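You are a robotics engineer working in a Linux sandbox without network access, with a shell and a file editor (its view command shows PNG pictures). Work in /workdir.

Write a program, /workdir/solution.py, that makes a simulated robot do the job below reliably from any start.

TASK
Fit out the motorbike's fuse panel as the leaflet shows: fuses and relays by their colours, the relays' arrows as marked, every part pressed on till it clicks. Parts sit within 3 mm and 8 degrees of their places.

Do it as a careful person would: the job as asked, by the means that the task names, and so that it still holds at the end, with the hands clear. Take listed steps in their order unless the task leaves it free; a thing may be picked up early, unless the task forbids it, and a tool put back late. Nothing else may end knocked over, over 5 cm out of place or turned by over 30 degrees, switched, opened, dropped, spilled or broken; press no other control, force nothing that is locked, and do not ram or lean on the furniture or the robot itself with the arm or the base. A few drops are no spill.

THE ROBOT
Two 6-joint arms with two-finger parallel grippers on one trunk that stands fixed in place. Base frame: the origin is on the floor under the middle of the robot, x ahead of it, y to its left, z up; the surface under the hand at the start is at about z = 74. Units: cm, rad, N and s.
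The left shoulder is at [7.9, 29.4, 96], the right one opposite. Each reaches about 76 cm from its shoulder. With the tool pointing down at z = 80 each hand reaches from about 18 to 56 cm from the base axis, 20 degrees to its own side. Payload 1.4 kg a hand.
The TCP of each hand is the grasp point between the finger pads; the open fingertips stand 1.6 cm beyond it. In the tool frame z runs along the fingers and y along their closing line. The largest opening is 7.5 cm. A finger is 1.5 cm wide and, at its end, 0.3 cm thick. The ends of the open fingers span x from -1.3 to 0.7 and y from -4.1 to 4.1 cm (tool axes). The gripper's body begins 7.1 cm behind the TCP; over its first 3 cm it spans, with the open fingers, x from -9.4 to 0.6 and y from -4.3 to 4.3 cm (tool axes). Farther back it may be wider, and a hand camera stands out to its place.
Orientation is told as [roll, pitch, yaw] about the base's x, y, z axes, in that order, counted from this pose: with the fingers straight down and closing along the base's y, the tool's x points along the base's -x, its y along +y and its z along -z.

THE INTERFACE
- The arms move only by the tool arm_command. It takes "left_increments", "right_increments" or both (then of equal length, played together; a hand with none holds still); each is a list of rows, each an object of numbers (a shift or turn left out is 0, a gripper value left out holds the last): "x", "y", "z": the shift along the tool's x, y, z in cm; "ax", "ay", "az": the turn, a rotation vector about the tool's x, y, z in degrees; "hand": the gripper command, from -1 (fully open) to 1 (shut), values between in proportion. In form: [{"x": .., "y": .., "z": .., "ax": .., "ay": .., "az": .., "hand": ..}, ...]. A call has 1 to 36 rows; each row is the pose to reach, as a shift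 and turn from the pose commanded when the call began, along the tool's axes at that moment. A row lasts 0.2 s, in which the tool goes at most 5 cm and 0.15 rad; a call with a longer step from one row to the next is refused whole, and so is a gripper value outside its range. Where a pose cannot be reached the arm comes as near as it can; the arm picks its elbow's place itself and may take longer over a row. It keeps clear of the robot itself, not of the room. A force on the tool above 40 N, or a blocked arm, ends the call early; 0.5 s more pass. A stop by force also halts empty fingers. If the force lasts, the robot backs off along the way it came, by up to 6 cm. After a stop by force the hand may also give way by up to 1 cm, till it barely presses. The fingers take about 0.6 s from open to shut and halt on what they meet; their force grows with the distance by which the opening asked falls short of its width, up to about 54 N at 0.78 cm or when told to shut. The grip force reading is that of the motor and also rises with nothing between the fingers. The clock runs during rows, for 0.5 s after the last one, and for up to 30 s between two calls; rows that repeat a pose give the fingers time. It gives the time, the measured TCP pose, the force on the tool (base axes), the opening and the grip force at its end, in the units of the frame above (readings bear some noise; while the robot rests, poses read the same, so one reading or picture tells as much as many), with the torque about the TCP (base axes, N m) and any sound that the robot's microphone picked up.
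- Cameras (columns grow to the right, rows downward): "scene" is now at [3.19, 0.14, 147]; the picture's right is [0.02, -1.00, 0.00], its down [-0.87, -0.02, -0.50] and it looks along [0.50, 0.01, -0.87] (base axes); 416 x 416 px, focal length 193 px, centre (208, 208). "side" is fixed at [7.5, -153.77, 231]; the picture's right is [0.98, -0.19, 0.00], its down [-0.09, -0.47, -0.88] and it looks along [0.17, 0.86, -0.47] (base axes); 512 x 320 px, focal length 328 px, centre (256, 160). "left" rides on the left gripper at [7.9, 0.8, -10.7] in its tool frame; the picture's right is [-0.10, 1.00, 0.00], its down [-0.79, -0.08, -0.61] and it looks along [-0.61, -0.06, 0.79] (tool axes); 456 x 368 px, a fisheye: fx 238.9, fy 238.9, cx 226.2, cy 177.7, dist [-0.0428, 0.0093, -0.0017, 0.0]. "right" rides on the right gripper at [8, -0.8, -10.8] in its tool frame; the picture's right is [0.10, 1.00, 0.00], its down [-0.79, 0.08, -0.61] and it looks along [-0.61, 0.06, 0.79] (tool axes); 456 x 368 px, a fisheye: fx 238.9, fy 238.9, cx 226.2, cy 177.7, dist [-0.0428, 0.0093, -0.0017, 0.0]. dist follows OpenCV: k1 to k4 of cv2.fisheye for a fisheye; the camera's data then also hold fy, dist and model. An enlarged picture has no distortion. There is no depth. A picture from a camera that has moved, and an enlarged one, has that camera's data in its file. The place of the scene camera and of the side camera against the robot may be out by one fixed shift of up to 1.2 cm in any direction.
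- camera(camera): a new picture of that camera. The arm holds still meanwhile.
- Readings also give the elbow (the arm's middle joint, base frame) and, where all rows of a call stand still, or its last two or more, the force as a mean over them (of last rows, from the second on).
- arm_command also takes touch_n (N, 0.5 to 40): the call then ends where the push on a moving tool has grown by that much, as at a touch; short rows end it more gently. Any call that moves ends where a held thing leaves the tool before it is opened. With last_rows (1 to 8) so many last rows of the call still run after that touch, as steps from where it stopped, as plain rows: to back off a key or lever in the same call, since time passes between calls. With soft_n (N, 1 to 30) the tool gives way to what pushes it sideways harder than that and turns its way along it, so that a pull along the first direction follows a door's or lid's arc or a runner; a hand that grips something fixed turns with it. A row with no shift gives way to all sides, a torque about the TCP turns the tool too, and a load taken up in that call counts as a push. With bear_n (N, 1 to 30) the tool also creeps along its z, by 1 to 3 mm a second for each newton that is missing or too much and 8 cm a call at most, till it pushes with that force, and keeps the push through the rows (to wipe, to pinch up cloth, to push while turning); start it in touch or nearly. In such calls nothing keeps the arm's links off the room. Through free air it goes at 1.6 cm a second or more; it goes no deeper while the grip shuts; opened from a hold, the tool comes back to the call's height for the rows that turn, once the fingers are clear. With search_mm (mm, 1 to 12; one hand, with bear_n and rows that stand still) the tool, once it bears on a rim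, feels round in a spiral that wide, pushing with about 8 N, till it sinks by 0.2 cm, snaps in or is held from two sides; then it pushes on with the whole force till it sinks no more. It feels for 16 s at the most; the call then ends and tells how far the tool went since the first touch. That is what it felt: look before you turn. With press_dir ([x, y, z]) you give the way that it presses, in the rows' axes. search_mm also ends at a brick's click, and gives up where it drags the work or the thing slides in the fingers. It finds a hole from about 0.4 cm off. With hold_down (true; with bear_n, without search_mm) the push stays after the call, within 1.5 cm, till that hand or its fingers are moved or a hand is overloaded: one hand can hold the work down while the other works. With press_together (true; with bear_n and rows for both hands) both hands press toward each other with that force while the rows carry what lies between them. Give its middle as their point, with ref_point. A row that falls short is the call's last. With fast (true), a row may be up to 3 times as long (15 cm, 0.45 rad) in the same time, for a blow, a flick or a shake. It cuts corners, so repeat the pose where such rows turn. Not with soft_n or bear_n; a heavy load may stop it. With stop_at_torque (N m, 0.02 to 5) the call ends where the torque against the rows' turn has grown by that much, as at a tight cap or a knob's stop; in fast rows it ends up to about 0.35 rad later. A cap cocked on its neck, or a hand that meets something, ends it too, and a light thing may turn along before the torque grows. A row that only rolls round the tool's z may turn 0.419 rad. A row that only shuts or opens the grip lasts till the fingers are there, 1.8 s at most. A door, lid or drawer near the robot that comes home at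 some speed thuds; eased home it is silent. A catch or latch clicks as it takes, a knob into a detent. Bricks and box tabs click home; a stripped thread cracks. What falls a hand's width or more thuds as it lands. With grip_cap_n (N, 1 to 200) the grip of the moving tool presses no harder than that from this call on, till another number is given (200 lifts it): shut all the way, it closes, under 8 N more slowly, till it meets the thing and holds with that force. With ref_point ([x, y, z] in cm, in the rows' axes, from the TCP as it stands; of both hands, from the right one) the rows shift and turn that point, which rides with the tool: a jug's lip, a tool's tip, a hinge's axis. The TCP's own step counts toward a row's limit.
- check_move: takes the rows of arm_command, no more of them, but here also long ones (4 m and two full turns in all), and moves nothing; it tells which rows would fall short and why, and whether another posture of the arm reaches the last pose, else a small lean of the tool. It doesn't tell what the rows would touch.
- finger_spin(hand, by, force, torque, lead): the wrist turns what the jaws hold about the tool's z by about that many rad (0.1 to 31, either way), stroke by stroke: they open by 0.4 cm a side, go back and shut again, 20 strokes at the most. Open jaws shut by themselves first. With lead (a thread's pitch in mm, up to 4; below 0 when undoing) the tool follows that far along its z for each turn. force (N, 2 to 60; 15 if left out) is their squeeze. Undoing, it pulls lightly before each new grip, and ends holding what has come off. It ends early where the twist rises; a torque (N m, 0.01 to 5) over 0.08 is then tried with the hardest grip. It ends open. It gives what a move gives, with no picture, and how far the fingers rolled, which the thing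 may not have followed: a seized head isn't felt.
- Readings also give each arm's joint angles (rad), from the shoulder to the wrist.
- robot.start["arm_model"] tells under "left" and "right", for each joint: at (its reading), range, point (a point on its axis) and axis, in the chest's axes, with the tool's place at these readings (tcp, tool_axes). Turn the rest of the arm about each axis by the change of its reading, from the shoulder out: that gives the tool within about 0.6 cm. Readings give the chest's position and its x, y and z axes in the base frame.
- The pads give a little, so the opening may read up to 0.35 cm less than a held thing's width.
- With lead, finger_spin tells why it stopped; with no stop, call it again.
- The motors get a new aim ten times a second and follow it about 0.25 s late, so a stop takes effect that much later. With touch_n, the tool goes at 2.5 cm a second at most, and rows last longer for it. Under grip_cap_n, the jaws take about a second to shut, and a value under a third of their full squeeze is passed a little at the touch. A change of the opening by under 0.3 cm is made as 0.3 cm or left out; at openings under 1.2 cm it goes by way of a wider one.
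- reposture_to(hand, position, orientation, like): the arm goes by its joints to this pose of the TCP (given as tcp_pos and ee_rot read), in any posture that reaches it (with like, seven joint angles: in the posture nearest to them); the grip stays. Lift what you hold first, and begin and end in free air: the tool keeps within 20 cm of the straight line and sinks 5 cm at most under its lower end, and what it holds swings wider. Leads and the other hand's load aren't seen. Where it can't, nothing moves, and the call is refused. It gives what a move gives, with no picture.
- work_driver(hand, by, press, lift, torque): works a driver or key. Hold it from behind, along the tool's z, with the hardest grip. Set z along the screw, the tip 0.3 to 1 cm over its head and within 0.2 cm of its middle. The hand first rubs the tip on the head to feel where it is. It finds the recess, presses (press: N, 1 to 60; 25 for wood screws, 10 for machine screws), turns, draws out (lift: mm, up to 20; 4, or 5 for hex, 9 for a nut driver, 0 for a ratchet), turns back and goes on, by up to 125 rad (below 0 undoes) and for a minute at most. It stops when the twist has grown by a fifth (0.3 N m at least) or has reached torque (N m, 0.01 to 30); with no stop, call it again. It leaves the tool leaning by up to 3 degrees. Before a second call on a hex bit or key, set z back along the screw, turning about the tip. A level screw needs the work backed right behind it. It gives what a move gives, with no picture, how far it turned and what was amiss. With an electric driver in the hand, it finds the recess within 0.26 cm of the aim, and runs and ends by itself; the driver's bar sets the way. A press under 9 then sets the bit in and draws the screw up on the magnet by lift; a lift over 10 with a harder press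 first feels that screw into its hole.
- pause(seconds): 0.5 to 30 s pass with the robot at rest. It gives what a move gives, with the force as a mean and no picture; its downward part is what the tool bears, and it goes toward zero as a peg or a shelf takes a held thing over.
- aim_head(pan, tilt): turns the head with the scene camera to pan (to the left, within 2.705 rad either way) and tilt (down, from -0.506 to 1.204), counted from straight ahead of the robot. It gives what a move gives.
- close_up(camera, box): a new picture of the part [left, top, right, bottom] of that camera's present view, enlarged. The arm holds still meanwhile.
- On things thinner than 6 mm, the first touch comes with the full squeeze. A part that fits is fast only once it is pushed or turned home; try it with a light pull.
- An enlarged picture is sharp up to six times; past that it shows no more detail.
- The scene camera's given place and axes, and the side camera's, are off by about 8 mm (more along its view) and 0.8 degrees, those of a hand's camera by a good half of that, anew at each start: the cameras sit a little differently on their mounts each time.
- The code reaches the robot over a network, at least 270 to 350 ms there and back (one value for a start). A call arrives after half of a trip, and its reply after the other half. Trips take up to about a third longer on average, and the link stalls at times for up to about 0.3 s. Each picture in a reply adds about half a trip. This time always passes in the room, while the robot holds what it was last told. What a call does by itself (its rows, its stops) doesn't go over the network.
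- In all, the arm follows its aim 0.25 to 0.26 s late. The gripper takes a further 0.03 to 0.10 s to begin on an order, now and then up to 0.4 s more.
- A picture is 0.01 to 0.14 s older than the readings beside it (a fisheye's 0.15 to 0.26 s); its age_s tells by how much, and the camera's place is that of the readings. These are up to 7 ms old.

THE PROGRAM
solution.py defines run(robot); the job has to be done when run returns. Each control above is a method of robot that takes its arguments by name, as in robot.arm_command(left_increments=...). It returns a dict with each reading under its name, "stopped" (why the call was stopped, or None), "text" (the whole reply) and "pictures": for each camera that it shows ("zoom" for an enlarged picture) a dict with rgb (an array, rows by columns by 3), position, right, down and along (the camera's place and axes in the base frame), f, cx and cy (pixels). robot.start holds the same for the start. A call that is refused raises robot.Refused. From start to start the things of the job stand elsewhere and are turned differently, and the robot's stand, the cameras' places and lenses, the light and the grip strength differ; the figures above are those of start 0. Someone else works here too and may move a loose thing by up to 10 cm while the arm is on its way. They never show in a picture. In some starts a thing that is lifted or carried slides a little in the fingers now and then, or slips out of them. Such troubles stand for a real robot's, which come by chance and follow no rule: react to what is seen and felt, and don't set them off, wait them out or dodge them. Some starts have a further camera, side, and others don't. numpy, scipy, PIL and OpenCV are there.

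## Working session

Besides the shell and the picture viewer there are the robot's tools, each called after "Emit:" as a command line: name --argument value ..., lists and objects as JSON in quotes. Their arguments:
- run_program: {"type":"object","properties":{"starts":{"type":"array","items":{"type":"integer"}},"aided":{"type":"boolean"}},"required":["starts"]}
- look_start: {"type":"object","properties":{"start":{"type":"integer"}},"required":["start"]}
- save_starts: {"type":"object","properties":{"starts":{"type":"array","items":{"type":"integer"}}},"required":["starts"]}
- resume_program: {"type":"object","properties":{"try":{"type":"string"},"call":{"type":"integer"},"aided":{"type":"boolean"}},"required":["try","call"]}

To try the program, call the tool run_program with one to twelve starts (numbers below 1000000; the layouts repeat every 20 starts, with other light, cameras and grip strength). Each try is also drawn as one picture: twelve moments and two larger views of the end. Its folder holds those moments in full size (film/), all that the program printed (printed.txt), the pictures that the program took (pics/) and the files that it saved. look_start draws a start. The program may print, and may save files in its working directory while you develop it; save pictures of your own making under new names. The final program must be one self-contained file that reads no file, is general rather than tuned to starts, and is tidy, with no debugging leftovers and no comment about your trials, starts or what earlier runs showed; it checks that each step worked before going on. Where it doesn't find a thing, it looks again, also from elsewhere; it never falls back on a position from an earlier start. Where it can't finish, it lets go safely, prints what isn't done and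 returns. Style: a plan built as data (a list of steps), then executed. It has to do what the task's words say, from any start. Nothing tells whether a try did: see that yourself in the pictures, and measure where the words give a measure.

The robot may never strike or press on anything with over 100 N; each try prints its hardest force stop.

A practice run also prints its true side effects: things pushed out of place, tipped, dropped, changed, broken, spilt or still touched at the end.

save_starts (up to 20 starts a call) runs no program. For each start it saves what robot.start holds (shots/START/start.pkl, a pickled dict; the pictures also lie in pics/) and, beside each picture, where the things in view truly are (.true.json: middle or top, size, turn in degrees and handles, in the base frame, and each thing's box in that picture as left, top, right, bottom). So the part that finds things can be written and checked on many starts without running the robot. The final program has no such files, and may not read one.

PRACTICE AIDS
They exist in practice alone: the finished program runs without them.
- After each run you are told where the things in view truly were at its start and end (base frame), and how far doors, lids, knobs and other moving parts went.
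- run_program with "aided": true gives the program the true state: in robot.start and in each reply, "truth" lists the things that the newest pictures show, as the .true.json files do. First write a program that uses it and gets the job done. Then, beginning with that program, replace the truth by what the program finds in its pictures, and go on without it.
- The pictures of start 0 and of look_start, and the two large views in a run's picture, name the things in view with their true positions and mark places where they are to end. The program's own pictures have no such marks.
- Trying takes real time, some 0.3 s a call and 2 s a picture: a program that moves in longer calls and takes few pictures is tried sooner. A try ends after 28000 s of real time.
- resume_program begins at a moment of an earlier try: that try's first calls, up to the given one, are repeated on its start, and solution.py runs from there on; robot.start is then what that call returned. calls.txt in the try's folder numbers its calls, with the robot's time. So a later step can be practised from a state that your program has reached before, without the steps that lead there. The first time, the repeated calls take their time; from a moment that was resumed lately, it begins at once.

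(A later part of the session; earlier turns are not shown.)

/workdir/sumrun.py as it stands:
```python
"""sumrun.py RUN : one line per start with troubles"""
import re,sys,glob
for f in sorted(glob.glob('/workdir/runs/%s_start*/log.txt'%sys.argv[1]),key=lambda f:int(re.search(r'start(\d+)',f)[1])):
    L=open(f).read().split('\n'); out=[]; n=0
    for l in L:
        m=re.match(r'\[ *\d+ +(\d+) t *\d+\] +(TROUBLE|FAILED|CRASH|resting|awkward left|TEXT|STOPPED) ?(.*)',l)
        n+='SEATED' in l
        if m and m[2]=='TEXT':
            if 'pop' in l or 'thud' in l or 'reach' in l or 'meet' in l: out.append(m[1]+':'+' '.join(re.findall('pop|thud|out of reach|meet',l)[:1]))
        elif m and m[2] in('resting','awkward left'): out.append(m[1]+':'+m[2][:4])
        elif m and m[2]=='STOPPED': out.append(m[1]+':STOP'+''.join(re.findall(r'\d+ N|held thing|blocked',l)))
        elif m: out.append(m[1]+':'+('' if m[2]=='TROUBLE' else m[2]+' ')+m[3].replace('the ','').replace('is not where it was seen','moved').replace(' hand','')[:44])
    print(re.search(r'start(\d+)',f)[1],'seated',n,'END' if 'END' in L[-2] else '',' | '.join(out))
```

Emit:
run_program --starts '[28,29,30,31,32,33,34,35,36,37,38,39]'

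```text
start 28: the program ran to its end; ended at 2012 s after 1020 calls; force stops 0; side effects: none; picture: runs/031_start28/film.png
truly, at the start (base frame, cm): yellow blade fuse middle [45.5, 37.4, 74.3], turned -159.0 degrees; red blade fuse middle [39.3, 33.8, 74.3], turned -149.0 degrees; blue blade fuse middle [46.5, 16.4, 74.3], turned -108.0 degrees; green blade fuse middle [36.2, 16.2, 74.3], turned 51.0 degrees; white relay middle [51.8, 34.5, 75.4], turned 57.0 degrees; blue relay middle [51.2, 22.9, 76.1], turned 90.0 degrees; flasher can middle [67.4, -9.7, 75.5], turned 91.0 degrees; red ignition unit middle [35.7, 6.6, 75.2], turned 44.0 degrees; clear fuse lid middle [38.7, -5.8, 75.2], turned -133.0 degrees; orange blade fuse middle [41.5, 22.0, 76.3], turned -90.0 degrees; fuse stand middle [41.5, 22.0, 75.0], turned -90.0 degrees; relay stand middle [57.9, 27.7, 75.2], turned -88.0 degrees; flasher stand middle [56.0, -7.5, 75.2], turned -90.0 degrees; float chamber lid middle [63.7, 46.2, 77.2], turned -90.0 degrees
truly, at the end (base frame, cm): yellow blade fuse middle [52.4, 11.1, 78.7], turned -90.0 degrees; red blade fuse middle [52.4, 15.9, 78.8], turned 90.0 degrees; blue blade fuse middle [52.4, 18.3, 78.7], turned 90.0 degrees; green blade fuse middle [52.4, 13.5, 78.7], turned 90.0 degrees; white relay middle [59.6, 17.5, 78.6], turned -90.0 degrees; blue relay middle [59.6, 10.9, 78.6], turned -89.0 degrees; flasher can middle [59.6, 4.1, 78.9], turned -89.0 degrees; red ignition unit middle [52.4, 4.1, 80.1], turned 90.0 degrees; clear fuse lid middle [52.4, 14.7, 78.8], turned 90.0 degrees; orange blade fuse middle [41.5, 22.0, 76.3], turned -90.0 degrees

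start 29: the program ran to its end; ended at 1728 s after 980 calls; force stops 0; side effects: none; picture: runs/031_start29/film.png
truly, at the start (base frame, cm): yellow blade fuse middle [40.2, 37.9, 74.3], turned -70.0 degrees; red blade fuse middle [41.2, 27.9, 74.3], turned 86.0 degrees; blue blade fuse middle [32.0, 23.9, 74.3], turned 10.0 degrees; green blade fuse middle [40.5, 18.6, 74.3], turned 18.0 degrees; white relay middle [57.3, 32.0, 75.4], turned 30.0 degrees; blue relay middle [50.0, 37.1, 75.4], turned 122.0 degrees; flasher can middle [30.3, -4.9, 75.5], turned -77.0 degrees; red ignition unit middle [44.1, -2.3, 76.7], turned -170.0 degrees; clear fuse lid middle [36.6, 8.2, 75.2], turned -161.0 degrees; orange blade fuse middle [36.5, 22.0, 76.3], turned -90.0 degrees; fuse stand middle [36.5, 22.0, 75.0], turned -90.0 degrees; flasher stand middle [51.0, -7.6, 75.2], turned -89.0 degrees; relay stand middle [51.9, 26.9, 75.2], turned -91.0 degrees; float chamber lid middle [58.7, 46.2, 77.2], turned -90.0 degrees
truly, at the end (base frame, cm): yellow blade fuse middle [47.4, 11.1, 78.7], turned -90.0 degrees; red blade fuse middle [47.5, 15.9, 78.8], turned -90.0 degrees; blue blade fuse middle [47.4, 18.3, 78.7], turned 90.0 degrees; green blade fuse middle [47.4, 13.5, 78.7], turned -90.0 degrees; white relay middle [54.6, 17.5, 78.6], turned -90.0 degrees; blue relay middle [54.6, 10.9, 78.6], turned -90.0 degrees; flasher can middle [54.6, 4.1, 78.9], turned -90.0 degrees; red ignition unit middle [47.4, 4.1, 80.1], turned -90.0 degrees; clear fuse lid middle [47.4, 14.7, 78.8], turned 90.0 degrees; float chamber lid middle [58.7, 46.2, 77.2], turned -90.0 degrees; orange blade fuse middle [36.5, 22.0, 76.3], turned -90.0 degrees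; fuse stand middle [36.5, 22.0, 75.0], turned -90.0 degrees

start 30: the program ran to its end; ended at 2114 s after 996 calls; force stops 0; side effects: none; picture: runs/031_start30/film.png
truly, at the start (base frame, cm): yellow blade fuse middle [40.6, 29.3, 74.3], turned 162.0 degrees; red blade fuse middle [46.5, 26.0, 74.3], turned 44.0 degrees; blue blade fuse middle [30.9, 20.0, 74.3], turned 109.0 degrees; green blade fuse middle [30.9, -2.9, 74.3], turned 168.0 degrees; white relay middle [61.3, 15.1, 75.4], turned 149.0 degrees; blue relay middle [41.8, 16.9, 75.4], turned -77.0 degrees; flasher can middle [59.3, -7.2, 77.1], turned -92.0 degrees; red ignition unit middle [49.2, -23.3, 75.2], turned -179.0 degrees; clear fuse lid middle [36.5, -16.0, 75.2], turned -18.0 degrees; orange blade fuse middle [36.5, 12.0, 76.3], turned -90.0 degrees; fuse stand middle [36.5, 12.0, 75.0], turned -90.0 degrees; relay stand middle [51.0, 18.5, 75.2], turned -90.0 degrees; flasher stand middle [51.0, -17.5, 75.2], turned -90.0 degrees; float chamber lid middle [58.7, 36.2, 77.2], turned -90.0 degrees; brass float middle [65.2, 31.5, 77.8], turned -90.0 degrees; carburettor parts board middle [65.5, 36.5, 77.0], turned -90.0 degrees
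truly, at the end (base frame, cm): yellow blade fuse middle [47.4, 1.1, 78.7], turned -90.0 degrees; red blade fuse middle [47.4, 5.9, 78.7], turned -90.0 degrees; blue blade fuse middle [47.4, 8.3, 78.7], turned 90.0 degrees; green blade fuse middle [47.4, 3.5, 78.7], turned 90.0 degrees; white relay middle [54.6, 7.5, 78.6], turned -90.0 degrees; blue relay middle [54.6, 0.9, 78.6], turned -90.0 degrees; flasher can middle [59.3, -7.2, 77.1], turned -92.0 degrees; red ignition unit middle [47.4, -5.9, 80.1], turned -90.0 degrees; clear fuse lid middle [47.4, 4.7, 78.8], turned 90.0 degrees
FAILED fit the flasher can the flasher can is not where it was seen

start 31: the program ran to its end; ended at 2045 s after 985 calls; force stops 0; side effects: none; picture: runs/031_start31/film.png
truly, at the start (base frame, cm): yellow blade fuse middle [41.1, 28.3, 74.3], turned -26.0 degrees; red blade fuse middle [42.4, 16.3, 74.7], turned 180.0 degrees; blue blade fuse middle [41.6, -4.6, 74.3], turned -160.0 degrees; green blade fuse middle [40.2, 2.8, 74.3], turned -49.0 degrees; white relay middle [61.4, 29.4, 75.4], turned -18.0 degrees; blue relay middle [46.5, 31.2, 75.4], turned 150.0 degrees; flasher can middle [64.5, 2.7, 75.5], turned 5.0 degrees; red ignition unit middle [40.9, -14.0, 75.2], turned -72.0 degrees; clear fuse lid middle [32.6, -3.5, 75.2], turned 92.0 degrees; orange blade fuse middle [36.5, 17.0, 76.3], turned -90.0 degrees; fuse stand middle [36.5, 17.0, 75.0], turned -90.0 degrees; relay stand middle [51.0, 23.5, 75.2], turned -90.0 degrees; float chamber lid middle [58.7, 41.2, 77.2], turned -90.0 degrees; brass float middle [65.2, 36.5, 77.8], turned -90.0 degrees; flasher stand middle [51.1, -12.2, 75.2], turned -98.0 degrees; carburettor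 parts board middle [65.5, 41.5, 77.0], turned -90.0 degrees
truly, at the end (base frame, cm): yellow blade fuse middle [47.4, 6.1, 78.7], turned -90.0 degrees; red blade fuse middle [47.4, 10.9, 78.7], turned -90.0 degrees; blue blade fuse middle [47.4, 13.3, 78.8], turned -90.0 degrees; green blade fuse middle [47.4, 8.5, 78.7], turned 90.0 degrees; white relay middle [54.6, 12.5, 78.6], turned -90.0 degrees; blue relay middle [54.6, 5.9, 78.6], turned -90.0 degrees; flasher can middle [54.6, -0.9, 78.9], turned 90.0 degrees; red ignition unit middle [47.4, -0.9, 80.1], turned -90.0 degrees; clear fuse lid middle [47.4, 9.7, 78.8], turned 90.0 degrees; float chamber lid middle [58.7, 41.2, 77.2], turned -90.0 degrees

start 32: the program ran to its end; ended at 2094 s after 1062 calls; force stops 0; side effects: none; picture: runs/031_start32/film.png
truly, at the start (base frame, cm): yellow blade fuse middle [41.9, 29.1, 74.3], turned 33.0 degrees; red blade fuse middle [43.7, 34.1, 74.3], turned -146.0 degrees; blue blade fuse middle [30.3, 16.1, 74.3], turned -67.0 degrees; green blade fuse middle [32.0, 2.1, 74.3], turned 99.0 degrees; white relay middle [52.6, 22.5, 77.4], turned -94.0 degrees; blue relay middle [49.2, 30.4, 75.4], turned -95.0 degrees; flasher can middle [67.1, 4.2, 75.5], turned -156.0 degrees; red ignition unit middle [44.4, -18.3, 75.2], turned -2.0 degrees; clear fuse lid middle [34.1, -13.8, 75.2], turned -177.0 degrees; flasher stand middle [51.0, -12.5, 75.2], turned -90.0 degrees; orange blade fuse middle [36.5, 17.0, 76.3], turned -90.0 degrees; fuse stand middle [36.5, 17.0, 75.0], turned -90.0 degrees; relay stand middle [48.8, 22.8, 75.2], turned -94.0 degrees
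truly, at the end (base frame, cm): yellow blade fuse middle [47.4, 6.1, 78.7], turned -90.0 degrees; red blade fuse middle [47.4, 10.9, 78.7], turned 90.0 degrees; blue blade fuse middle [47.4, 13.3, 78.7], turned -90.0 degrees; green blade fuse middle [47.4, 8.5, 78.7], turned -90.0 degrees; white relay middle [54.6, 12.5, 78.6], turned -90.0 degrees; blue relay middle [54.6, 5.9, 78.6], turned -90.0 degrees; flasher can middle [54.6, -0.9, 78.9], turned -89.0 degrees; red ignition unit middle [47.4, -0.9, 80.1], turned 91.0 degrees; clear fuse lid middle [33.1, 2.5, 75.2], turned 138.0 degrees; float chamber lid middle [58.7, 41.2, 77.2], turned -90.0 degrees
FAILED fit the lid the right arm finds no clear way

start 33: the program ran to its end; ended at 2034 s after 1087 calls; force stops 2, the hardest at 43 N; side effects: none; picture: runs/031_start33/film.png
truly, at the start (base frame, cm): yellow blade fuse middle [39.6, 42.5, 74.3], turned 172.0 degrees; red blade fuse middle [39.0, 37.2, 74.3], turned 48.0 degrees; blue blade fuse middle [41.7, 21.4, 74.3], turned 144.0 degrees; green blade fuse middle [38.3, 10.3, 74.3], turned -171.0 degrees; white relay middle [48.8, 38.0, 75.4], turned 165.0 degrees; blue relay middle [48.3, 30.0, 77.4], turned 86.0 degrees; flasher can middle [57.3, -5.1, 75.5], turned -56.0 degrees; red ignition unit middle [46.1, -2.8, 76.4], turned -147.0 degrees; clear fuse lid middle [35.8, -4.3, 75.2], turned -78.0 degrees; orange blade fuse middle [36.5, 22.0, 76.3], turned -90.0 degrees; fuse stand middle [36.5, 22.0, 75.0], turned -90.0 degrees; flasher stand middle [48.7, -9.5, 75.2], turned -94.0 degrees; relay stand middle [52.1, 29.8, 75.2], turned -94.0 degrees; float chamber lid middle [58.7, 46.2, 77.2], turned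 -90.0 degrees
truly, at the end (base frame, cm): yellow blade fuse middle [47.4, 11.1, 78.7], turned -90.0 degrees; red blade fuse middle [47.4, 15.9, 78.7], turned 90.0 degrees; blue blade fuse middle [41.7, 21.4, 74.3], turned 144.0 degrees; green blade fuse middle [47.4, 13.5, 78.7], turned -90.0 degrees; white relay middle [54.6, 17.5, 78.6], turned -90.0 degrees; blue relay middle [54.6, 10.9, 78.6], turned -90.0 degrees; flasher can middle [54.6, 4.1, 78.9], turned 90.0 degrees; red ignition unit middle [47.4, 4.1, 80.1], turned -90.0 degrees; clear fuse lid middle [47.4, 14.7, 78.8], turned -90.0 degrees; float chamber lid middle [58.7, 46.2, 77.2], turned -90.0 degrees; orange blade fuse middle [36.5, 22.0, 76.3], turned -90.0 degrees
FAILED fit the blue fuse the left hand missed the blue fuse

start 34: the program ran to its end; ended at 1933 s after 942 calls; force stops 0; side effects: none; picture: runs/031_start34/film.png
truly, at the start (base frame, cm): yellow blade fuse middle [36.4, 29.1, 74.3], turned -118.0 degrees; red blade fuse middle [41.7, 19.6, 74.3], turned -166.0 degrees; blue blade fuse middle [30.9, 20.4, 74.3], turned -155.0 degrees; green blade fuse middle [30.9, -0.3, 74.3], turned 123.0 degrees; white relay middle [62.0, 27.2, 75.4], turned 159.0 degrees; blue relay middle [46.5, 31.4, 75.4], turned 21.0 degrees; flasher can middle [32.6, 5.0, 75.5], turned -7.0 degrees; red ignition unit middle [47.4, -8.6, 76.7], turned 102.0 degrees; clear fuse lid middle [36.8, -7.5, 75.2], turned -93.0 degrees; orange blade fuse middle [36.5, 17.0, 76.3], turned -90.0 degrees; fuse stand middle [36.5, 17.0, 75.0], turned -90.0 degrees; relay stand middle [49.9, 25.9, 75.2], turned -97.0 degrees; flasher stand middle [54.0, -13.9, 75.2], turned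 -88.0 degrees; float chamber lid middle [58.7, 41.2, 77.2], turned -90.0 degrees; brass float middle [65.2, 36.5, 77.8], turned -90.0 degrees
truly, at the end (base frame, cm): yellow blade fuse middle [47.4, 6.1, 78.7], turned 90.0 degrees; red blade fuse middle [44.6, 21.8, 74.3], turned -167.0 degrees; blue blade fuse middle [47.4, 13.3, 78.7], turned 90.0 degrees; green blade fuse middle [47.4, 8.5, 78.7], turned 90.0 degrees; white relay middle [54.6, 12.5, 78.6], turned -90.0 degrees; blue relay middle [54.6, 5.9, 78.6], turned -89.0 degrees; flasher can middle [54.6, -0.9, 78.9], turned -91.0 degrees; red ignition unit middle [47.4, -0.9, 80.1], turned 90.0 degrees; clear fuse lid middle [47.4, 9.7, 78.8], turned -89.0 degrees; float chamber lid middle [58.7, 41.2, 77.2], turned -90.0 degrees
FAILED fit the red fuse the red fuse is not where it was seen

start 35: the program ran to its end; ended at 1601 s after 849 calls; force stops 0; side effects: none; picture: runs/031_start35/film.png
truly, at the start (base frame, cm): yellow blade fuse middle [38.2, 26.8, 74.3], turned -166.0 degrees; red blade fuse middle [41.9, 13.9, 74.3], turned -173.0 degrees; blue blade fuse middle [24.8, 14.5, 74.3], turned -77.0 degrees; green blade fuse middle [23.9, 0.0, 74.3], turned -107.0 degrees; white relay middle [59.6, 11.6, 76.0], turned -14.0 degrees; blue relay middle [50.7, 23.3, 75.4], turned -25.0 degrees; flasher can middle [49.2, -14.2, 75.5], turned 79.0 degrees; red ignition unit middle [34.2, -8.4, 75.2], turned 128.0 degrees; clear fuse lid middle [26.3, -8.8, 75.2], turned -79.0 degrees; flasher stand middle [41.9, -17.1, 75.2], turned -105.0 degrees; orange blade fuse middle [31.5, 12.0, 76.3], turned -90.0 degrees; fuse stand middle [31.5, 12.0, 75.0],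 turned -90.0 degrees; relay stand middle [52.3, 17.6, 75.2], turned -110.0 degrees; float chamber lid middle [53.7, 36.2, 77.2], turned -90.0 degrees; brass float middle [60.2, 31.5, 77.8], turned -90.0 degrees
truly, at the end (base frame, cm): yellow blade fuse middle [42.4, 1.1, 78.7], turned -90.0 degrees; red blade fuse middle [42.4, 5.9, 78.7], turned 90.0 degrees; blue blade fuse middle [42.4, 8.3, 78.7], turned 90.0 degrees; green blade fuse middle [42.4, 3.5, 78.7], turned -90.0 degrees; white relay middle [49.6, 7.5, 78.6], turned -90.0 degrees; blue relay middle [49.6, 0.9, 78.6], turned -90.0 degrees; flasher can middle [49.6, -5.9, 78.9], turned 89.0 degrees; red ignition unit middle [42.4, -5.9, 80.1], turned -90.0 degrees; clear fuse lid middle [42.4, 4.7, 78.8], turned -90.0 degrees; float chamber lid middle [53.7, 36.2, 77.2], turned -90.0 degrees; black carburettor top middle [59.0, 41.5, 77.2], turned -90.0 degrees

start 36: the program ran to its end; ended at 1675 s after 888 calls; force stops 0; side effects: none; picture: runs/031_start36/film.png
truly, at the start (base frame, cm): yellow blade fuse middle [46.5, 19.1, 74.3], turned 75.0 degrees; red blade fuse middle [47.6, 32.1, 74.3], turned -97.0 degrees; blue blade fuse middle [47.1, 11.0, 74.3], turned 5.0 degrees; green blade fuse middle [36.5, 12.9, 74.3], turned 124.0 degrees; white relay middle [59.5, 28.7, 75.4], turned -12.0 degrees; blue relay middle [53.9, 29.9, 75.4], turned -141.0 degrees; flasher can middle [60.1, -18.2, 76.3], turned -164.0 degrees; red ignition unit middle [43.7, -16.5, 75.2], turned -165.0 degrees; clear fuse lid middle [39.1, 1.5, 75.2], turned -54.0 degrees; flasher stand middle [56.3, -13.4, 75.2], turned -88.0 degrees; orange blade fuse middle [41.5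, 17.0, 76.3], turned -90.0 degrees; fuse stand middle [41.5, 17.0, 75.0], turned -90.0 degrees
truly, at the end (base frame, cm): yellow blade fuse middle [52.4, 6.1, 78.7], turned -90.0 degrees; red blade fuse middle [52.4, 10.9, 78.7], turned -90.0 degrees; blue blade fuse middle [52.4, 13.3, 78.7], turned 90.0 degrees; green blade fuse middle [52.4, 8.5, 78.7], turned 90.0 degrees; white relay middle [59.6, 12.5, 78.7], turned -90.0 degrees; blue relay middle [59.6, 5.8, 78.6], turned -90.0 degrees; flasher can middle [59.6, -0.9, 78.9], turned 88.0 degrees; red ignition unit middle [52.4, -0.9, 80.1], turned -90.0 degrees; clear fuse lid middle [52.4, 9.7, 78.8], turned 90.0 degrees

start 37: the program ran to its end; ended at 1923 s after 1009 calls; force stops 0; side effects: none; picture: runs/031_start37/film.png
truly, at the start (base frame, cm): yellow blade fuse middle [40.0, 29.4, 74.3], turned -121.0 degrees; red blade fuse middle [43.0, 35.4, 74.3], turned -97.0 degrees; blue blade fuse middle [41.9, 17.9, 74.3], turned -89.0 degrees; green blade fuse middle [38.5, 6.0, 74.3], turned -112.0 degrees; white relay middle [55.4, 18.7, 75.8], turned 90.0 degrees; blue relay middle [50.2, 32.5, 75.4], turned -24.0 degrees; flasher can middle [39.2, -0.2, 75.5], turned 124.0 degrees; red ignition unit middle [32.3, -1.5, 75.2], turned -91.0 degrees; clear fuse lid middle [36.9, -12.6, 75.2], turned -41.0 degrees; orange blade fuse middle [36.5, 17.0, 76.3], turned -90.0 degrees; fuse stand middle [36.5, 17.0, 75.0], turned -90.0 degrees; flasher stand middle [51.0, -12.5, 75.2], turned -90.0 degrees; relay stand middle [51.0, 23.5, 75.2], turned -90.0 degrees
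truly, at the end (base frame, cm): yellow blade fuse middle [47.4, 6.1, 78.7], turned -90.0 degrees; red blade fuse middle [47.4, 10.9, 78.8], turned -90.0 degrees; blue blade fuse middle [47.4, 13.3, 78.7], turned -90.0 degrees; green blade fuse middle [47.4, 8.5, 78.7], turned -90.0 degrees; white relay middle [54.6, 12.5, 78.6], turned -89.0 degrees; blue relay middle [54.6, 5.9, 78.6], turned -90.0 degrees; flasher can middle [54.6, -0.9, 78.9], turned 90.0 degrees; red ignition unit middle [47.4, -0.9, 80.1], turned 90.0 degrees; clear fuse lid middle [47.4, 9.7, 78.8], turned -90.0 degrees; float chamber lid middle [58.7, 41.2, 77.2], turned -90.0 degrees

start 38: the program ran to its end; ended at 1538 s after 810 calls; force stops 1, the hardest at 40 N; side effects: none; picture: runs/031_start38/film.png
truly, at the start (base frame, cm): yellow blade fuse middle [30.5, 27.4, 74.3], turned -5.0 degrees; red blade fuse middle [30.4, 18.8, 74.3], turned 87.0 degrees; blue blade fuse middle [33.4, 13.0, 75.1], turned 178.0 degrees; green blade fuse middle [29.4, 6.5, 74.3], turned -97.0 degrees; white relay middle [52.3, 24.6, 75.4], turned -114.0 degrees; blue relay middle [45.5, 18.1, 76.0], turned 90.0 degrees; flasher can middle [30.6, 0.7, 75.5], turned 153.0 degrees; red ignition unit middle [23.0, -1.5, 75.2], turned -57.0 degrees; clear fuse lid middle [24.4, -13.5, 75.2], turned 176.0 degrees; orange blade fuse middle [26.5, 17.0, 76.3], turned -90.0 degrees; fuse stand middle [26.5, 17.0, 75.0], turned -90.0 degrees; relay stand middle [41.0, 23.5, 75.2], turned -90.0 degrees; flasher stand middle [41.0, -12.5, 75.2], turned -90.0 degrees; float chamber lid middle [48.7, 41.2, 77.2], turned -90.0 degrees; brass float middle [55.2, 36.5, 77.8],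 turned -90.0 degrees; carburettor parts board middle [55.5, 41.5, 77.0], turned -90.0 degrees
truly, at the end (base frame, cm): yellow blade fuse middle [37.4, 6.1, 78.7], turned -90.0 degrees; red blade fuse middle [37.4, 10.9, 78.7], turned -90.0 degrees; blue blade fuse middle [37.4, 13.3, 78.7], turned 90.0 degrees; green blade fuse middle [37.4, 8.5, 78.8], turned 90.0 degrees; white relay middle [44.6, 12.5, 78.6], turned -90.0 degrees; blue relay middle [44.6, 5.9, 78.6], turned -90.0 degrees; flasher can middle [44.6, -0.9, 78.9], turned -90.0 degrees; red ignition unit middle [37.4, -0.9, 80.1], turned 90.0 degrees; clear fuse lid middle [37.4, 9.7, 78.8], turned 90.0 degrees; float chamber lid middle [48.7, 41.2, 77.2], turned -90.0 degrees; black carburettor top middle [54.0, 46.5, 77.2], turned -90.0 degrees; carburettor parts board middle [55.5, 41.5, 77.0], turned -90.0 degrees; brass float middle [55.2, 36.5, 77.8], turned -90.0 degrees; throttle slide middle [61.7, 47.3, 77.5], turned -115.0 degrees; relay stand middle [41.0, 23.5, 75.2], turned -90.0 degrees

start 39: the program ran to its end; ended at 1752 s after 903 calls; force stops 1, the hardest at 40 N; side effects: none; picture: runs/031_start39/film.png
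truly, at the start (base frame, cm): yellow blade fuse middle [42.1, 21.0, 74.3], turned 7.0 degrees; red blade fuse middle [36.6, 21.6, 74.3], turned 9.0 degrees; green blade fuse middle [32.5, 7.6, 74.3], turned 135.0 degrees; white relay middle [60.6, 17.7, 75.4], turned -8.0 degrees; blue relay middle [49.1, 22.3, 75.4], turned 51.0 degrees; flasher can middle [62.6, -28.6, 75.5], turned 141.0 degrees; red ignition unit middle [44.5, -25.2, 75.2], turned 48.0 degrees; clear fuse lid middle [40.1, -14.4, 75.2], turned -17.0 degrees; orange blade fuse middle [41.5, 7.0, 76.3], turned -90.0 degrees; fuse stand middle [41.5, 7.0, 75.0], turned -90.0 degrees; relay stand middle [54.2, 14.1, 75.2], turned -100.0 degrees; flasher stand middle [56.0, -22.5, 75.2], turned -90.0 degrees
truly, at the end (base frame, cm): yellow blade fuse middle [52.4, -3.9, 78.7], turned -90.0 degrees; red blade fuse middle [52.4, 0.9, 78.7], turned 90.0 degrees; blue blade fuse middle [52.4, 3.3, 78.7], turned -90.0 degrees; green blade fuse middle [52.4, -1.5, 78.7], turned 90.0 degrees; white relay middle [59.6, 2.5, 78.6], turned -90.0 degrees; blue relay middle [59.6, -4.1, 78.7], turned -90.0 degrees; flasher can middle [59.6, -10.9, 78.9], turned -89.0 degrees; red ignition unit middle [52.4, -10.9, 80.1], turned 88.0 degrees; clear fuse lid middle [52.4, -0.3, 78.8], turned 90.0 degrees
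```

```bash
cd /workdir; python3 sumrun.py 031; wc -l src/*.py
```

```text
28 seated 9 END 787:right missed blue fuse | 819:STOPheld thing | 819:right arm was stopped: stopped in row 4 (rig | 847:left missed blue fuse | 881:blue fuse has slid in left
29 seated 9 END 672:out of reach | 673:out of reach | 674:out of reach | 675:out of reach | 676:out of reach | 679:out of reach | 680:out of reach | 681:out of reach | 682:out of reach | 683:out of reach | 686:out of reach | 687:out of reach | 688:out of reach | 689:out of reach | 690:out of reach | 693:out of reach | 694:out of reach | 695:out of reach | 696:out of reach | 697:out of reach | 700:out of reach | 701:out of reach | 702:out of reach | 703:out of reach | 704:out of reach | 738:red fuse did not find its socket | 890:blue fuse did not find its socket
30 seated 8 END 425:flasher can moved | 437:awkw | 440:flasher can moved | 455:awkw | 459:flasher can moved | 474:awkw | 478:flasher can moved | 493:awkw | 497:flasher can moved | 512:awkw | 516:flasher can moved | 516:FAILED fit flasher can flasher can moved
31 seated 9 END 180:awkw | 291:awkw | 310:STOPheld thing | 310:left arm was stopped: stopped in row 7 (left | 321:awkw | 341:STOPheld thing | 341:right arm was stopped: stopped in row 6 (rig | 358:awkw | 361:flasher can moved | 840:rest
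32 seated 8 END 206:white relay has slid in left | 310:awkw | 704:rest | 814:right missed blue fuse | 953:lid did not find its socket | 962:lid has slid in left | 972:lid has slid in left | 995:right arm finds no clear way | 1026:right arm finds no clear way | 1054:right arm finds no clear way | 1054:FAILED fit lid right arm finds no clear way | 1056:rest
33 seated 8 END 215:out of reach | 544:yellow fuse moved | 611:left missed yellow fuse | 652:right arm finds no clear way | 883:left missed blue fuse | 884:STOP43 N | 907:left missed blue fuse | 908:STOP43 N | 938:left missed blue fuse | 967:left missed blue fuse | 995:left missed blue fuse | 1024:left missed blue fuse | 1024:FAILED fit blue fuse left missed blue fuse
34 seated 8 END 81:blue relay moved | 618:right missed red fuse | 650:right missed red fuse | 668:red fuse moved | 697:right missed red fuse | 718:red fuse moved | 735:red fuse moved | 735:FAILED fit red fuse red fuse moved | 789:rest
35 seated 9 END 280:STOPheld thing | 280:right arm was stopped: stopped in row 7 (rig
36 seated 9 END 402:rest | 763:blue fuse has slid in right
37 seated 9 END 300:flasher can moved | 784:left missed blue fuse | 807:left missed blue fuse | 829:left missed blue fuse | 851:left missed blue fuse | 854:rest
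38 seated 9 END 647:awkw | 745:STOP40 N
39 seated 9 END 162:awkw | 716:STOP40 N | 753:rest
    92 src/a_geom.py
   116 src/b_shape.py
   277 src/c_vision.py
   114 src/d_models.py
   267 src/e_arm.py
   174 src/f_parts.py
   144 src/g_bench.py
   244 src/h_survey.py
   245 src/i_plan.py
   379 src/j_skills.py
    26 src/k_run.py
  2078 total
```

```bash
cd /workdir; cat src/h_survey.py
```

```text
# ---------------------------------------------------------------- finding the loose things

WORK_AREA = level(SQUARE * (26, 37) + (-1, 7), 0)
LOOKALIKES = {'white relay': ['flasher can'], 'flasher can': ['white relay']}
UPRIGHT = spread((1.5, 1.5, 0.25), (0.5, 0.5, 8))


def greenness(view):
    """How much each pixel has the table's colour."""
    green = chroma(view.rgb) @ HUE[PAINT['green']]
    u = view.project(level(np.mgrid[-22:14, -24:30].reshape(2, -1).T, 0)).round().astype(int)
    x, y = u[((u >= 0) & (u < view.size)).all(1)].T
    return smooth(green / max(np.percentile(green[y, x], 75) if len(x) else 0, 0.02), 0.3, 0.75)


def find_leaflet(view):
    """The leaflet's pose, by the line along which its white foot meets the table."""
    light = view.rgb.mean(2) / np.median(view.rgb)
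    green = greenness(view)
    cues = view.but(rgb=np.dstack([green, (1 - green) * smooth(light, 0.9, 1.3)]).astype(np.float32))
    poses = (shift(np.arange(9, 30, 0.15)[:, None, None] * EX) @ turn(EZ, np.arange(-30, 30, 0.7))).reshape(-1, 4, 4)
    along = np.arange(-32, 32.5, 0.5)
    table, paper = (cues.sample(view.project(apply(poses, along[:, None] * EY + offset))) for offset in (-0.4 * EX, 0.4 * EZ))
    foot = (table[..., 0] - table[..., 1]).clip(0) * paper[..., 1]
    best = foot.sum(1).argmax()
    sums = np.convolve(foot[best], np.ones(int(4 * LEAFLET.high[1])), 'same')
    log('leaflet', sums.max(), deg(poses[best]), along[sums.argmax()])  # dbg
    return poses[best] @ shift(along[sums.argmax()] * EY)


def unexplained(view, paint):
    """A view of how much each pixel looks like a paint where no known thing would."""
    c, light = chroma(view.rgb), view.rgb.mean(2)
    if paint in VIVID:
        cue, alike = smooth(c @ HUE[paint], 0.08, 0.18) * ((c @ HUE[VIVID].T).argmax(2) == VIVID.index(paint)), [paint]
    else:
        green, table = greenness(view), np.zeros(light.shape, np.uint8)
        surely = cv2.erode((green > 0.9).astype(np.uint8), np.ones((9, 9)))
        cv2.fillConvexPoly(table, cv2.convexHull(cv2.findNonZero(surely)) if surely.any() else view.size * (SQUARE > 0), 1)
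        cue = table * (1 - green) * (1 - smooth(norm(c, axis=2), 0.06, 0.12)) * smooth(light / np.median(light), 0.3, 1.3)
        alike = [PAINT[name] for name in ('white', 'grey', 'metal')]
    known = np.zeros(light.shape, np.uint8)
    for shape, T in view.screens[2:]:
        for ends, name, *_ in shape.solids:
            X = apply(inv(view.camera) @ T, ends.reshape(-1, 3))
            if X[:, 2].min() > 1 and (PAINT[name] in alike or name == 'hidden' and shape is not PANEL):
                cv2.fillConvexPoly(known, cv2.convexHull(view.pixel(X).round().astype(np.int32)), 2)
            elif shape is PANEL and name == 'dark' and paint not in VIVID:
                cv2.fillConvexPoly(known, cv2.convexHull(view.pixel(X).round().astype(np.int32)), 1)
    known = cv2.dilate(known, np.ones((5, 5)))
    cue *= np.choose(known, [1, smooth(light / np.median(light), 0.9, 1.3), 0])
    cv2.imwrite('/tmp/cue%d.png' % paint, 255 * cue) if VERBOSE else 0  # dbg
    return view.but(rgb=np.dstack([cue] * 3).astype(np.float32))


def likely_places(cues, shape, count):
    """The points at which the strongest patches of a shape's size would lie."""
    size = min(shape.span, 3) * cues.f / cues.camera[2, 3] / 2.5
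    blob = cv2.GaussianBlur(cues.rgb[..., 0], (0, 0), size)
    y, x = np.nonzero((blob == cv2.dilate(blob, np.ones((int(3 * size) | 1,) * 2))) & (blob > 0.04))
    eye, rays = cues.camera[:3, 3], cues.ray(np.c_[x, y][np.argsort(-blob[y, x])]) @ cues.camera[:3, :3].T
    depth = np.min([thing.cast(apply(inv(T), eye), rays @ T[:3, :3])[0] for thing, T in cues.screens], 0)
    X = eye + rays * (np.minimum(depth, 200) + (shape.high - shape.low).min() / 2 / rays[:, 2])[:, None]
    return X[(X[:, 2] < 8) & (np.abs(X[:, :2] - (-1, 9)) < (28, 40)).all(1)][:count]


class Surveyor(Bench):
    """Keeps track of the fixtures and the parts with the head camera, and with the hands' where that fails."""

    def screened(self, view, arm=None):
        """A view of the head or of an arm, with all known things as its screens."""
        arms = self.other(arm).things() + arm.things()[:2] if arm else self.arms[0].things() + self.arms[1].things()
        return view.but(screens=self.things() + arms)

    def find_fixtures(self, view):
        self.fixtures['leaflet'] = LEAFLET, find_leaflet(view)
        for name, (shape, around, radius) in FIXTURES.items():
            old = self.fixtures.pop(name, None)
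            clear = self.screened(view)
            if not old or recognise(clear, shape, [(0, old[1])], spread(0.1, 0.5))[0] < 0.35:
                poses = shift((*around, 0)) @ turn(EZ, np.arange(-45, 46, 3))
                score, T = recognise(clear, shape, candidates(clear, shape, poses, radius, 4, 4 * shape.span + 30), UPRIGHT)
                log('fixture', name, score, deg(T))  # dbg
                old = (shape, shift(-T[2, 3] * EZ) @ T) if score > 0.2 else old
            if old:
                self.fixtures[name] = old

    def spot(self, view, part, least, arm=None):
        """Search a view for a part."""
        view, doubt = self.screened(view, arm), spread(0.6, 10, shift(part.shape.middle))
        cues = unexplained(view, part.shape.paint[0])
        for X in likely_places(cues, part.shape, 5):
            guesses = candidates(view, part.shape, part.lying(X, range(0, 360, 18)), 0.5 + part.shape.span / 2, 3, 40)
            score, T = recognise(view, part.shape, guesses, doubt)
            cover = cues.patches(part.shape, T)[0].mean() if score else 0
            score *= smooth(cover, 0, 0.4) * 0.6 ** sum(norm(X - place) < 2.5 for place in part.missed_at)
            log('  place', part.name, X, score, cover, T[:3, 2]) if VERBOSE and score > .05 else 0  # dbg
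            if score > least:
                least, part.belief = score, Belief(T, doubt)
        log('spot', part.name, least, part.middle if part.belief else None)  # dbg

    def survey(self, wanted=None):
        """Bring what is known of the loose things up to date with the head camera."""
        self.park(*self.arms)
        view = self.overview(WORK_AREA)
        self.find_fixtures(view)
        loose = [part for part in self.parts.values() if not part.seated and not part.hand]
        for part in [part for part in loose if part.belief]:
            old, part.belief = part.belief, None
            if recognise(self.screened(view), part.shape, [(0, old.T)], spread(0.25, 2, shift(part.shape.middle)))[0] > 0.3:
                part.belief = old
        loose.sort(key=lambda part: (part.shape.paint[0] not in VIVID, part.round, -part.shape.span))
        for least, part in itertools.product((0.5, 0.12), loose):
            if not part.belief:
                self.spot(view, part, 0.12 if part is wanted else least)
        show('survey', view, *self.things()[3:], gains=self.gains)  # dbg

    def stand(self, X, arms, toward=EZ, distances=(17, 22, 28), but=None, beside=None):
        """Bring one of the arms to where its camera sees a point, from about one of the given directions.

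        The other arm is parked, unless the view is taken beside it.
        """
        turns = aimed(*(self.rng.uniform(lo, hi, 2500) for lo, hi in ((-150, 150), (0, 85), (-180, 180))))
        options, others = [], beside.things() if beside else []
        for arm, distance in itertools.product(arms, distances):
            poses = arm.standpoints(X, distance, turns)
            q, margin = arm.reach(poses)
            eyes = (poses @ arm.eye)[:, :3, 3]
            astray = norm(unit(eyes - X)[:, None] - unit(toward).reshape(-1, 3), axis=2).min(1)
            cost = (6 * astray ** 2 + shortfall(margin, 0.08, 0.4) + distance / 7 + 0.25 * np.abs(q - arm.q).max(1)
                    + 0.6 * poses[:, 2, 2] + norm(X[:2] - arm.base[:2, 3]) / 15)
            i = np.argsort(cost)[:min(300, np.isfinite(cost).sum())]
            cost[i] += shortfall(arm.room(q[i], self.things() + others), 2.0, 3.0)
            cost[i] += 4 * blocked(X, unit(eyes[i] - X), distance, self.things(but=but) + others)
            options += [(cost[k], arm, poses[k]) for k in i if np.isfinite(cost[k])]
        if not options:
            raise Trouble('no hand can get a view')
        _, arm, T = min(options, key=lambda option: option[0])
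        if not beside:
            self.park(self.other(arm))
        self.go(arm, T)
        self.link.call('pause', seconds=0.5)
        return arm

    def locate(self, part):
        """Find a part with the head camera, or else with the hands' cameras from above and behind what may hide it."""
        self.survey(part)
        for x, y in ((8, 14), (-12, 18), (-16, -8), (8, -12), (-4, 0), (-10, 36)):
            if part.belief:
                return
            X = np.array([x, y, 0.0]) + self.rng.uniform(-2, 2, 3) * (1, 1, 0)
            arm = self.stand(X, self.arms, EZ + 0.15 * EX, (32, 38))
            view = arm.view(X, 15)
            self.spot(view, part, 0.15, arm)
            show('search', view, *self.things()[3:])  # dbg
        if not part.belief:
            raise Trouble(f'the {part.name} is nowhere to be seen')

    def examine(self, part):
        """Look closely at a part and at what is near it, from two or three sides, to learn how they lie."""
        X = part.middle
        arm = self.stand(X, self.arms, but=part)
        views = [arm.view(X, part.shape.span + 2, self.things(arm, part)[2:])]
        score, T = self.identify(views[0], part, X, 1.8, 0.6)
        show('examine', views[0], (part.shape, T))  # dbg
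        for rival in [self.parts[name] for name in LOOKALIKES.get(part.name, ())]:
            if score < 0.7 and not rival.seated:
                other, S = self.identify(views[0].but(screens=self.things(arm, part, rival)[2:]), rival, X, 1.8, 0.6)
                if other > max(score, 0.4):
                    score, rival.belief = 0, Belief(S, spread(0.6, 5))
        if score > 0.2:
            part.belief, part.arrow = Belief(T, spread(0.6, 5)), None if part.arrow is None else np.zeros(4)
            part.read_arrow(views[0])
            self.examine_neighbours(arm, part)
            score = self.confirm(arm, part, views)
        if score < 0.3:
            part.missed_at.append(X)
            part.belief = None
            raise Trouble(f'the {part.name} is not where it was seen')

    def confirm(self, arm, part, views):
        """Take views from other sides till they agree on how a part lies, and tell how well they do."""
        guesses, top = [(part.pose, views[0])], part.pose[:3, 2]
        side = top if not part.arrow_known and abs(top[2]) < 0.8 else (part.middle - views[0].camera[:3, 3]) * (1, 1, 0)
        for sides in (unit(side), np.outer((1, -1), np.cross(EZ, unit(side)))):
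            self.stand(part.middle, [arm], sides + 1.2 * EZ, but=part)
            views.append(arm.view(part.middle, part.shape.span + 1.5, self.things(arm, part)[2:]))
            guesses.append((self.identify(views[-1], part, part.middle, 1.0, 0.6)[1], views[-1]))
            trials = [consensus([own] + [view for view in views if view is not own], part.shape, T) for T, own in guesses]
            score, part.belief = max(trials, key=lambda trial: trial[0])
            part.arrow = None if part.arrow is None else np.zeros(4)
            for view in views:
                part.read_arrow(view)
            log('confirm', part.name, np.array([t[0] for t in trials]), part.middle, part.pose[:3, 2]); show('confirm', views[-1], (part.shape, part.pose))  # dbg
            if score > 0.55:
                break
        return score

    @staticmethod
    def identify(view, part, X, radius, enough):
        """The score and pose of a part near a point: at rest in one of its ways or, if none fits well enough, leaning."""
        doubt = spread(0.8, 11, shift(part.shape.middle))
        best = recognise(view, part.shape, candidates(view, part.shape, part.lying(X, range(0, 360, 12)), radius, 8), doubt)
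        log('identify', part.name, best[0], best[1][:3, 2])  # dbg
        if best[0] < enough:
            leaning = part.lying(X, [0], pose(Rotation.random(1200, np.random.default_rng(3)).as_matrix()))
            other = recognise(view, part.shape, candidates(view, part.shape, leaning, radius, 12), doubt)
            log('  leaning', other[0], other[1][:3, 2])  # dbg
            best = other if other[0] > best[0] + 0.03 else best
        score, T = best
        sight, lowest = apply(T, part.shape.middle) - view.camera[:3, 3], apply(T, part.corners)[:, 2].min()
        return score, shift(-sight * lowest / sight[2] * (lowest < 0.45)) @ T

    def examine_neighbours(self, arm, part):
        X, reach = part.middle[None], [part.shape.span + 5]
        stands = [name for name in FIXTURES if name in self.fixtures
                  and self.fixtures[name][0].gap(apply(inv(self.fixtures[name][1]), X), reach) < reach]
        parts = [p for p in self.parts.values() if p.belief and not p.seated and p is not part
                 and p.shape.gap(apply(inv(p.pose), X), reach) < reach]
        if stands or parts:
            view = arm.view(part.middle, reach[0] + 4)
            for other in parts:
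                clear = view.but(screens=view.screens + self.things(arm, other)[2:])
                score, T = self.identify(clear, other, other.middle, 1.2, 0.4)
                other.belief = Belief(T, spread(0.6, 5)) if score > 0.25 else other.belief
            for name in stands:
                shape, T = self.fixtures.pop(name)
                fit = best_fit(self.screened(view, arm), shape, T, spread((0.4, 0.4, 0.03), (0.1, 0.1, 1.5)), 0.6)
                log('stand', name, fit.score, deg(inv(T) @ fit.T))  # dbg
                self.fixtures[name] = shape, fit.T if fit.score > 0.35 else T
            show('neighbours', view, *self.things()[3:])  # dbg

    def look(self, arm, part, radius, doubt=0.12):
        """Check with a hand's camera that a part lies where it is believed to, and refine that belief."""
        view = arm.view(part.middle, part.shape.span + radius + 0.4, self.things(arm, part)[2:])
        prior = part.belief.moved(more=spread(doubt, 0.6, shift(part.shape.middle)))
        belief, fit = prior.after(view, part.shape, radius, 0.04)
        log('look', part.name, fit.score, int(fit.length), agreement(view, part.shape, fit.T), apply(belief.T, part.shape.middle), deg(inv(part.belief.T) @ belief.T)); show('look', view, (part.shape, fit.T))  # dbg
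        if fit.score * agreement(view, part.shape, fit.T) < 0.2:
            raise Trouble(f'the {part.name} is not where it was seen')
        part.belief = belief
        part.read_arrow(view)
```

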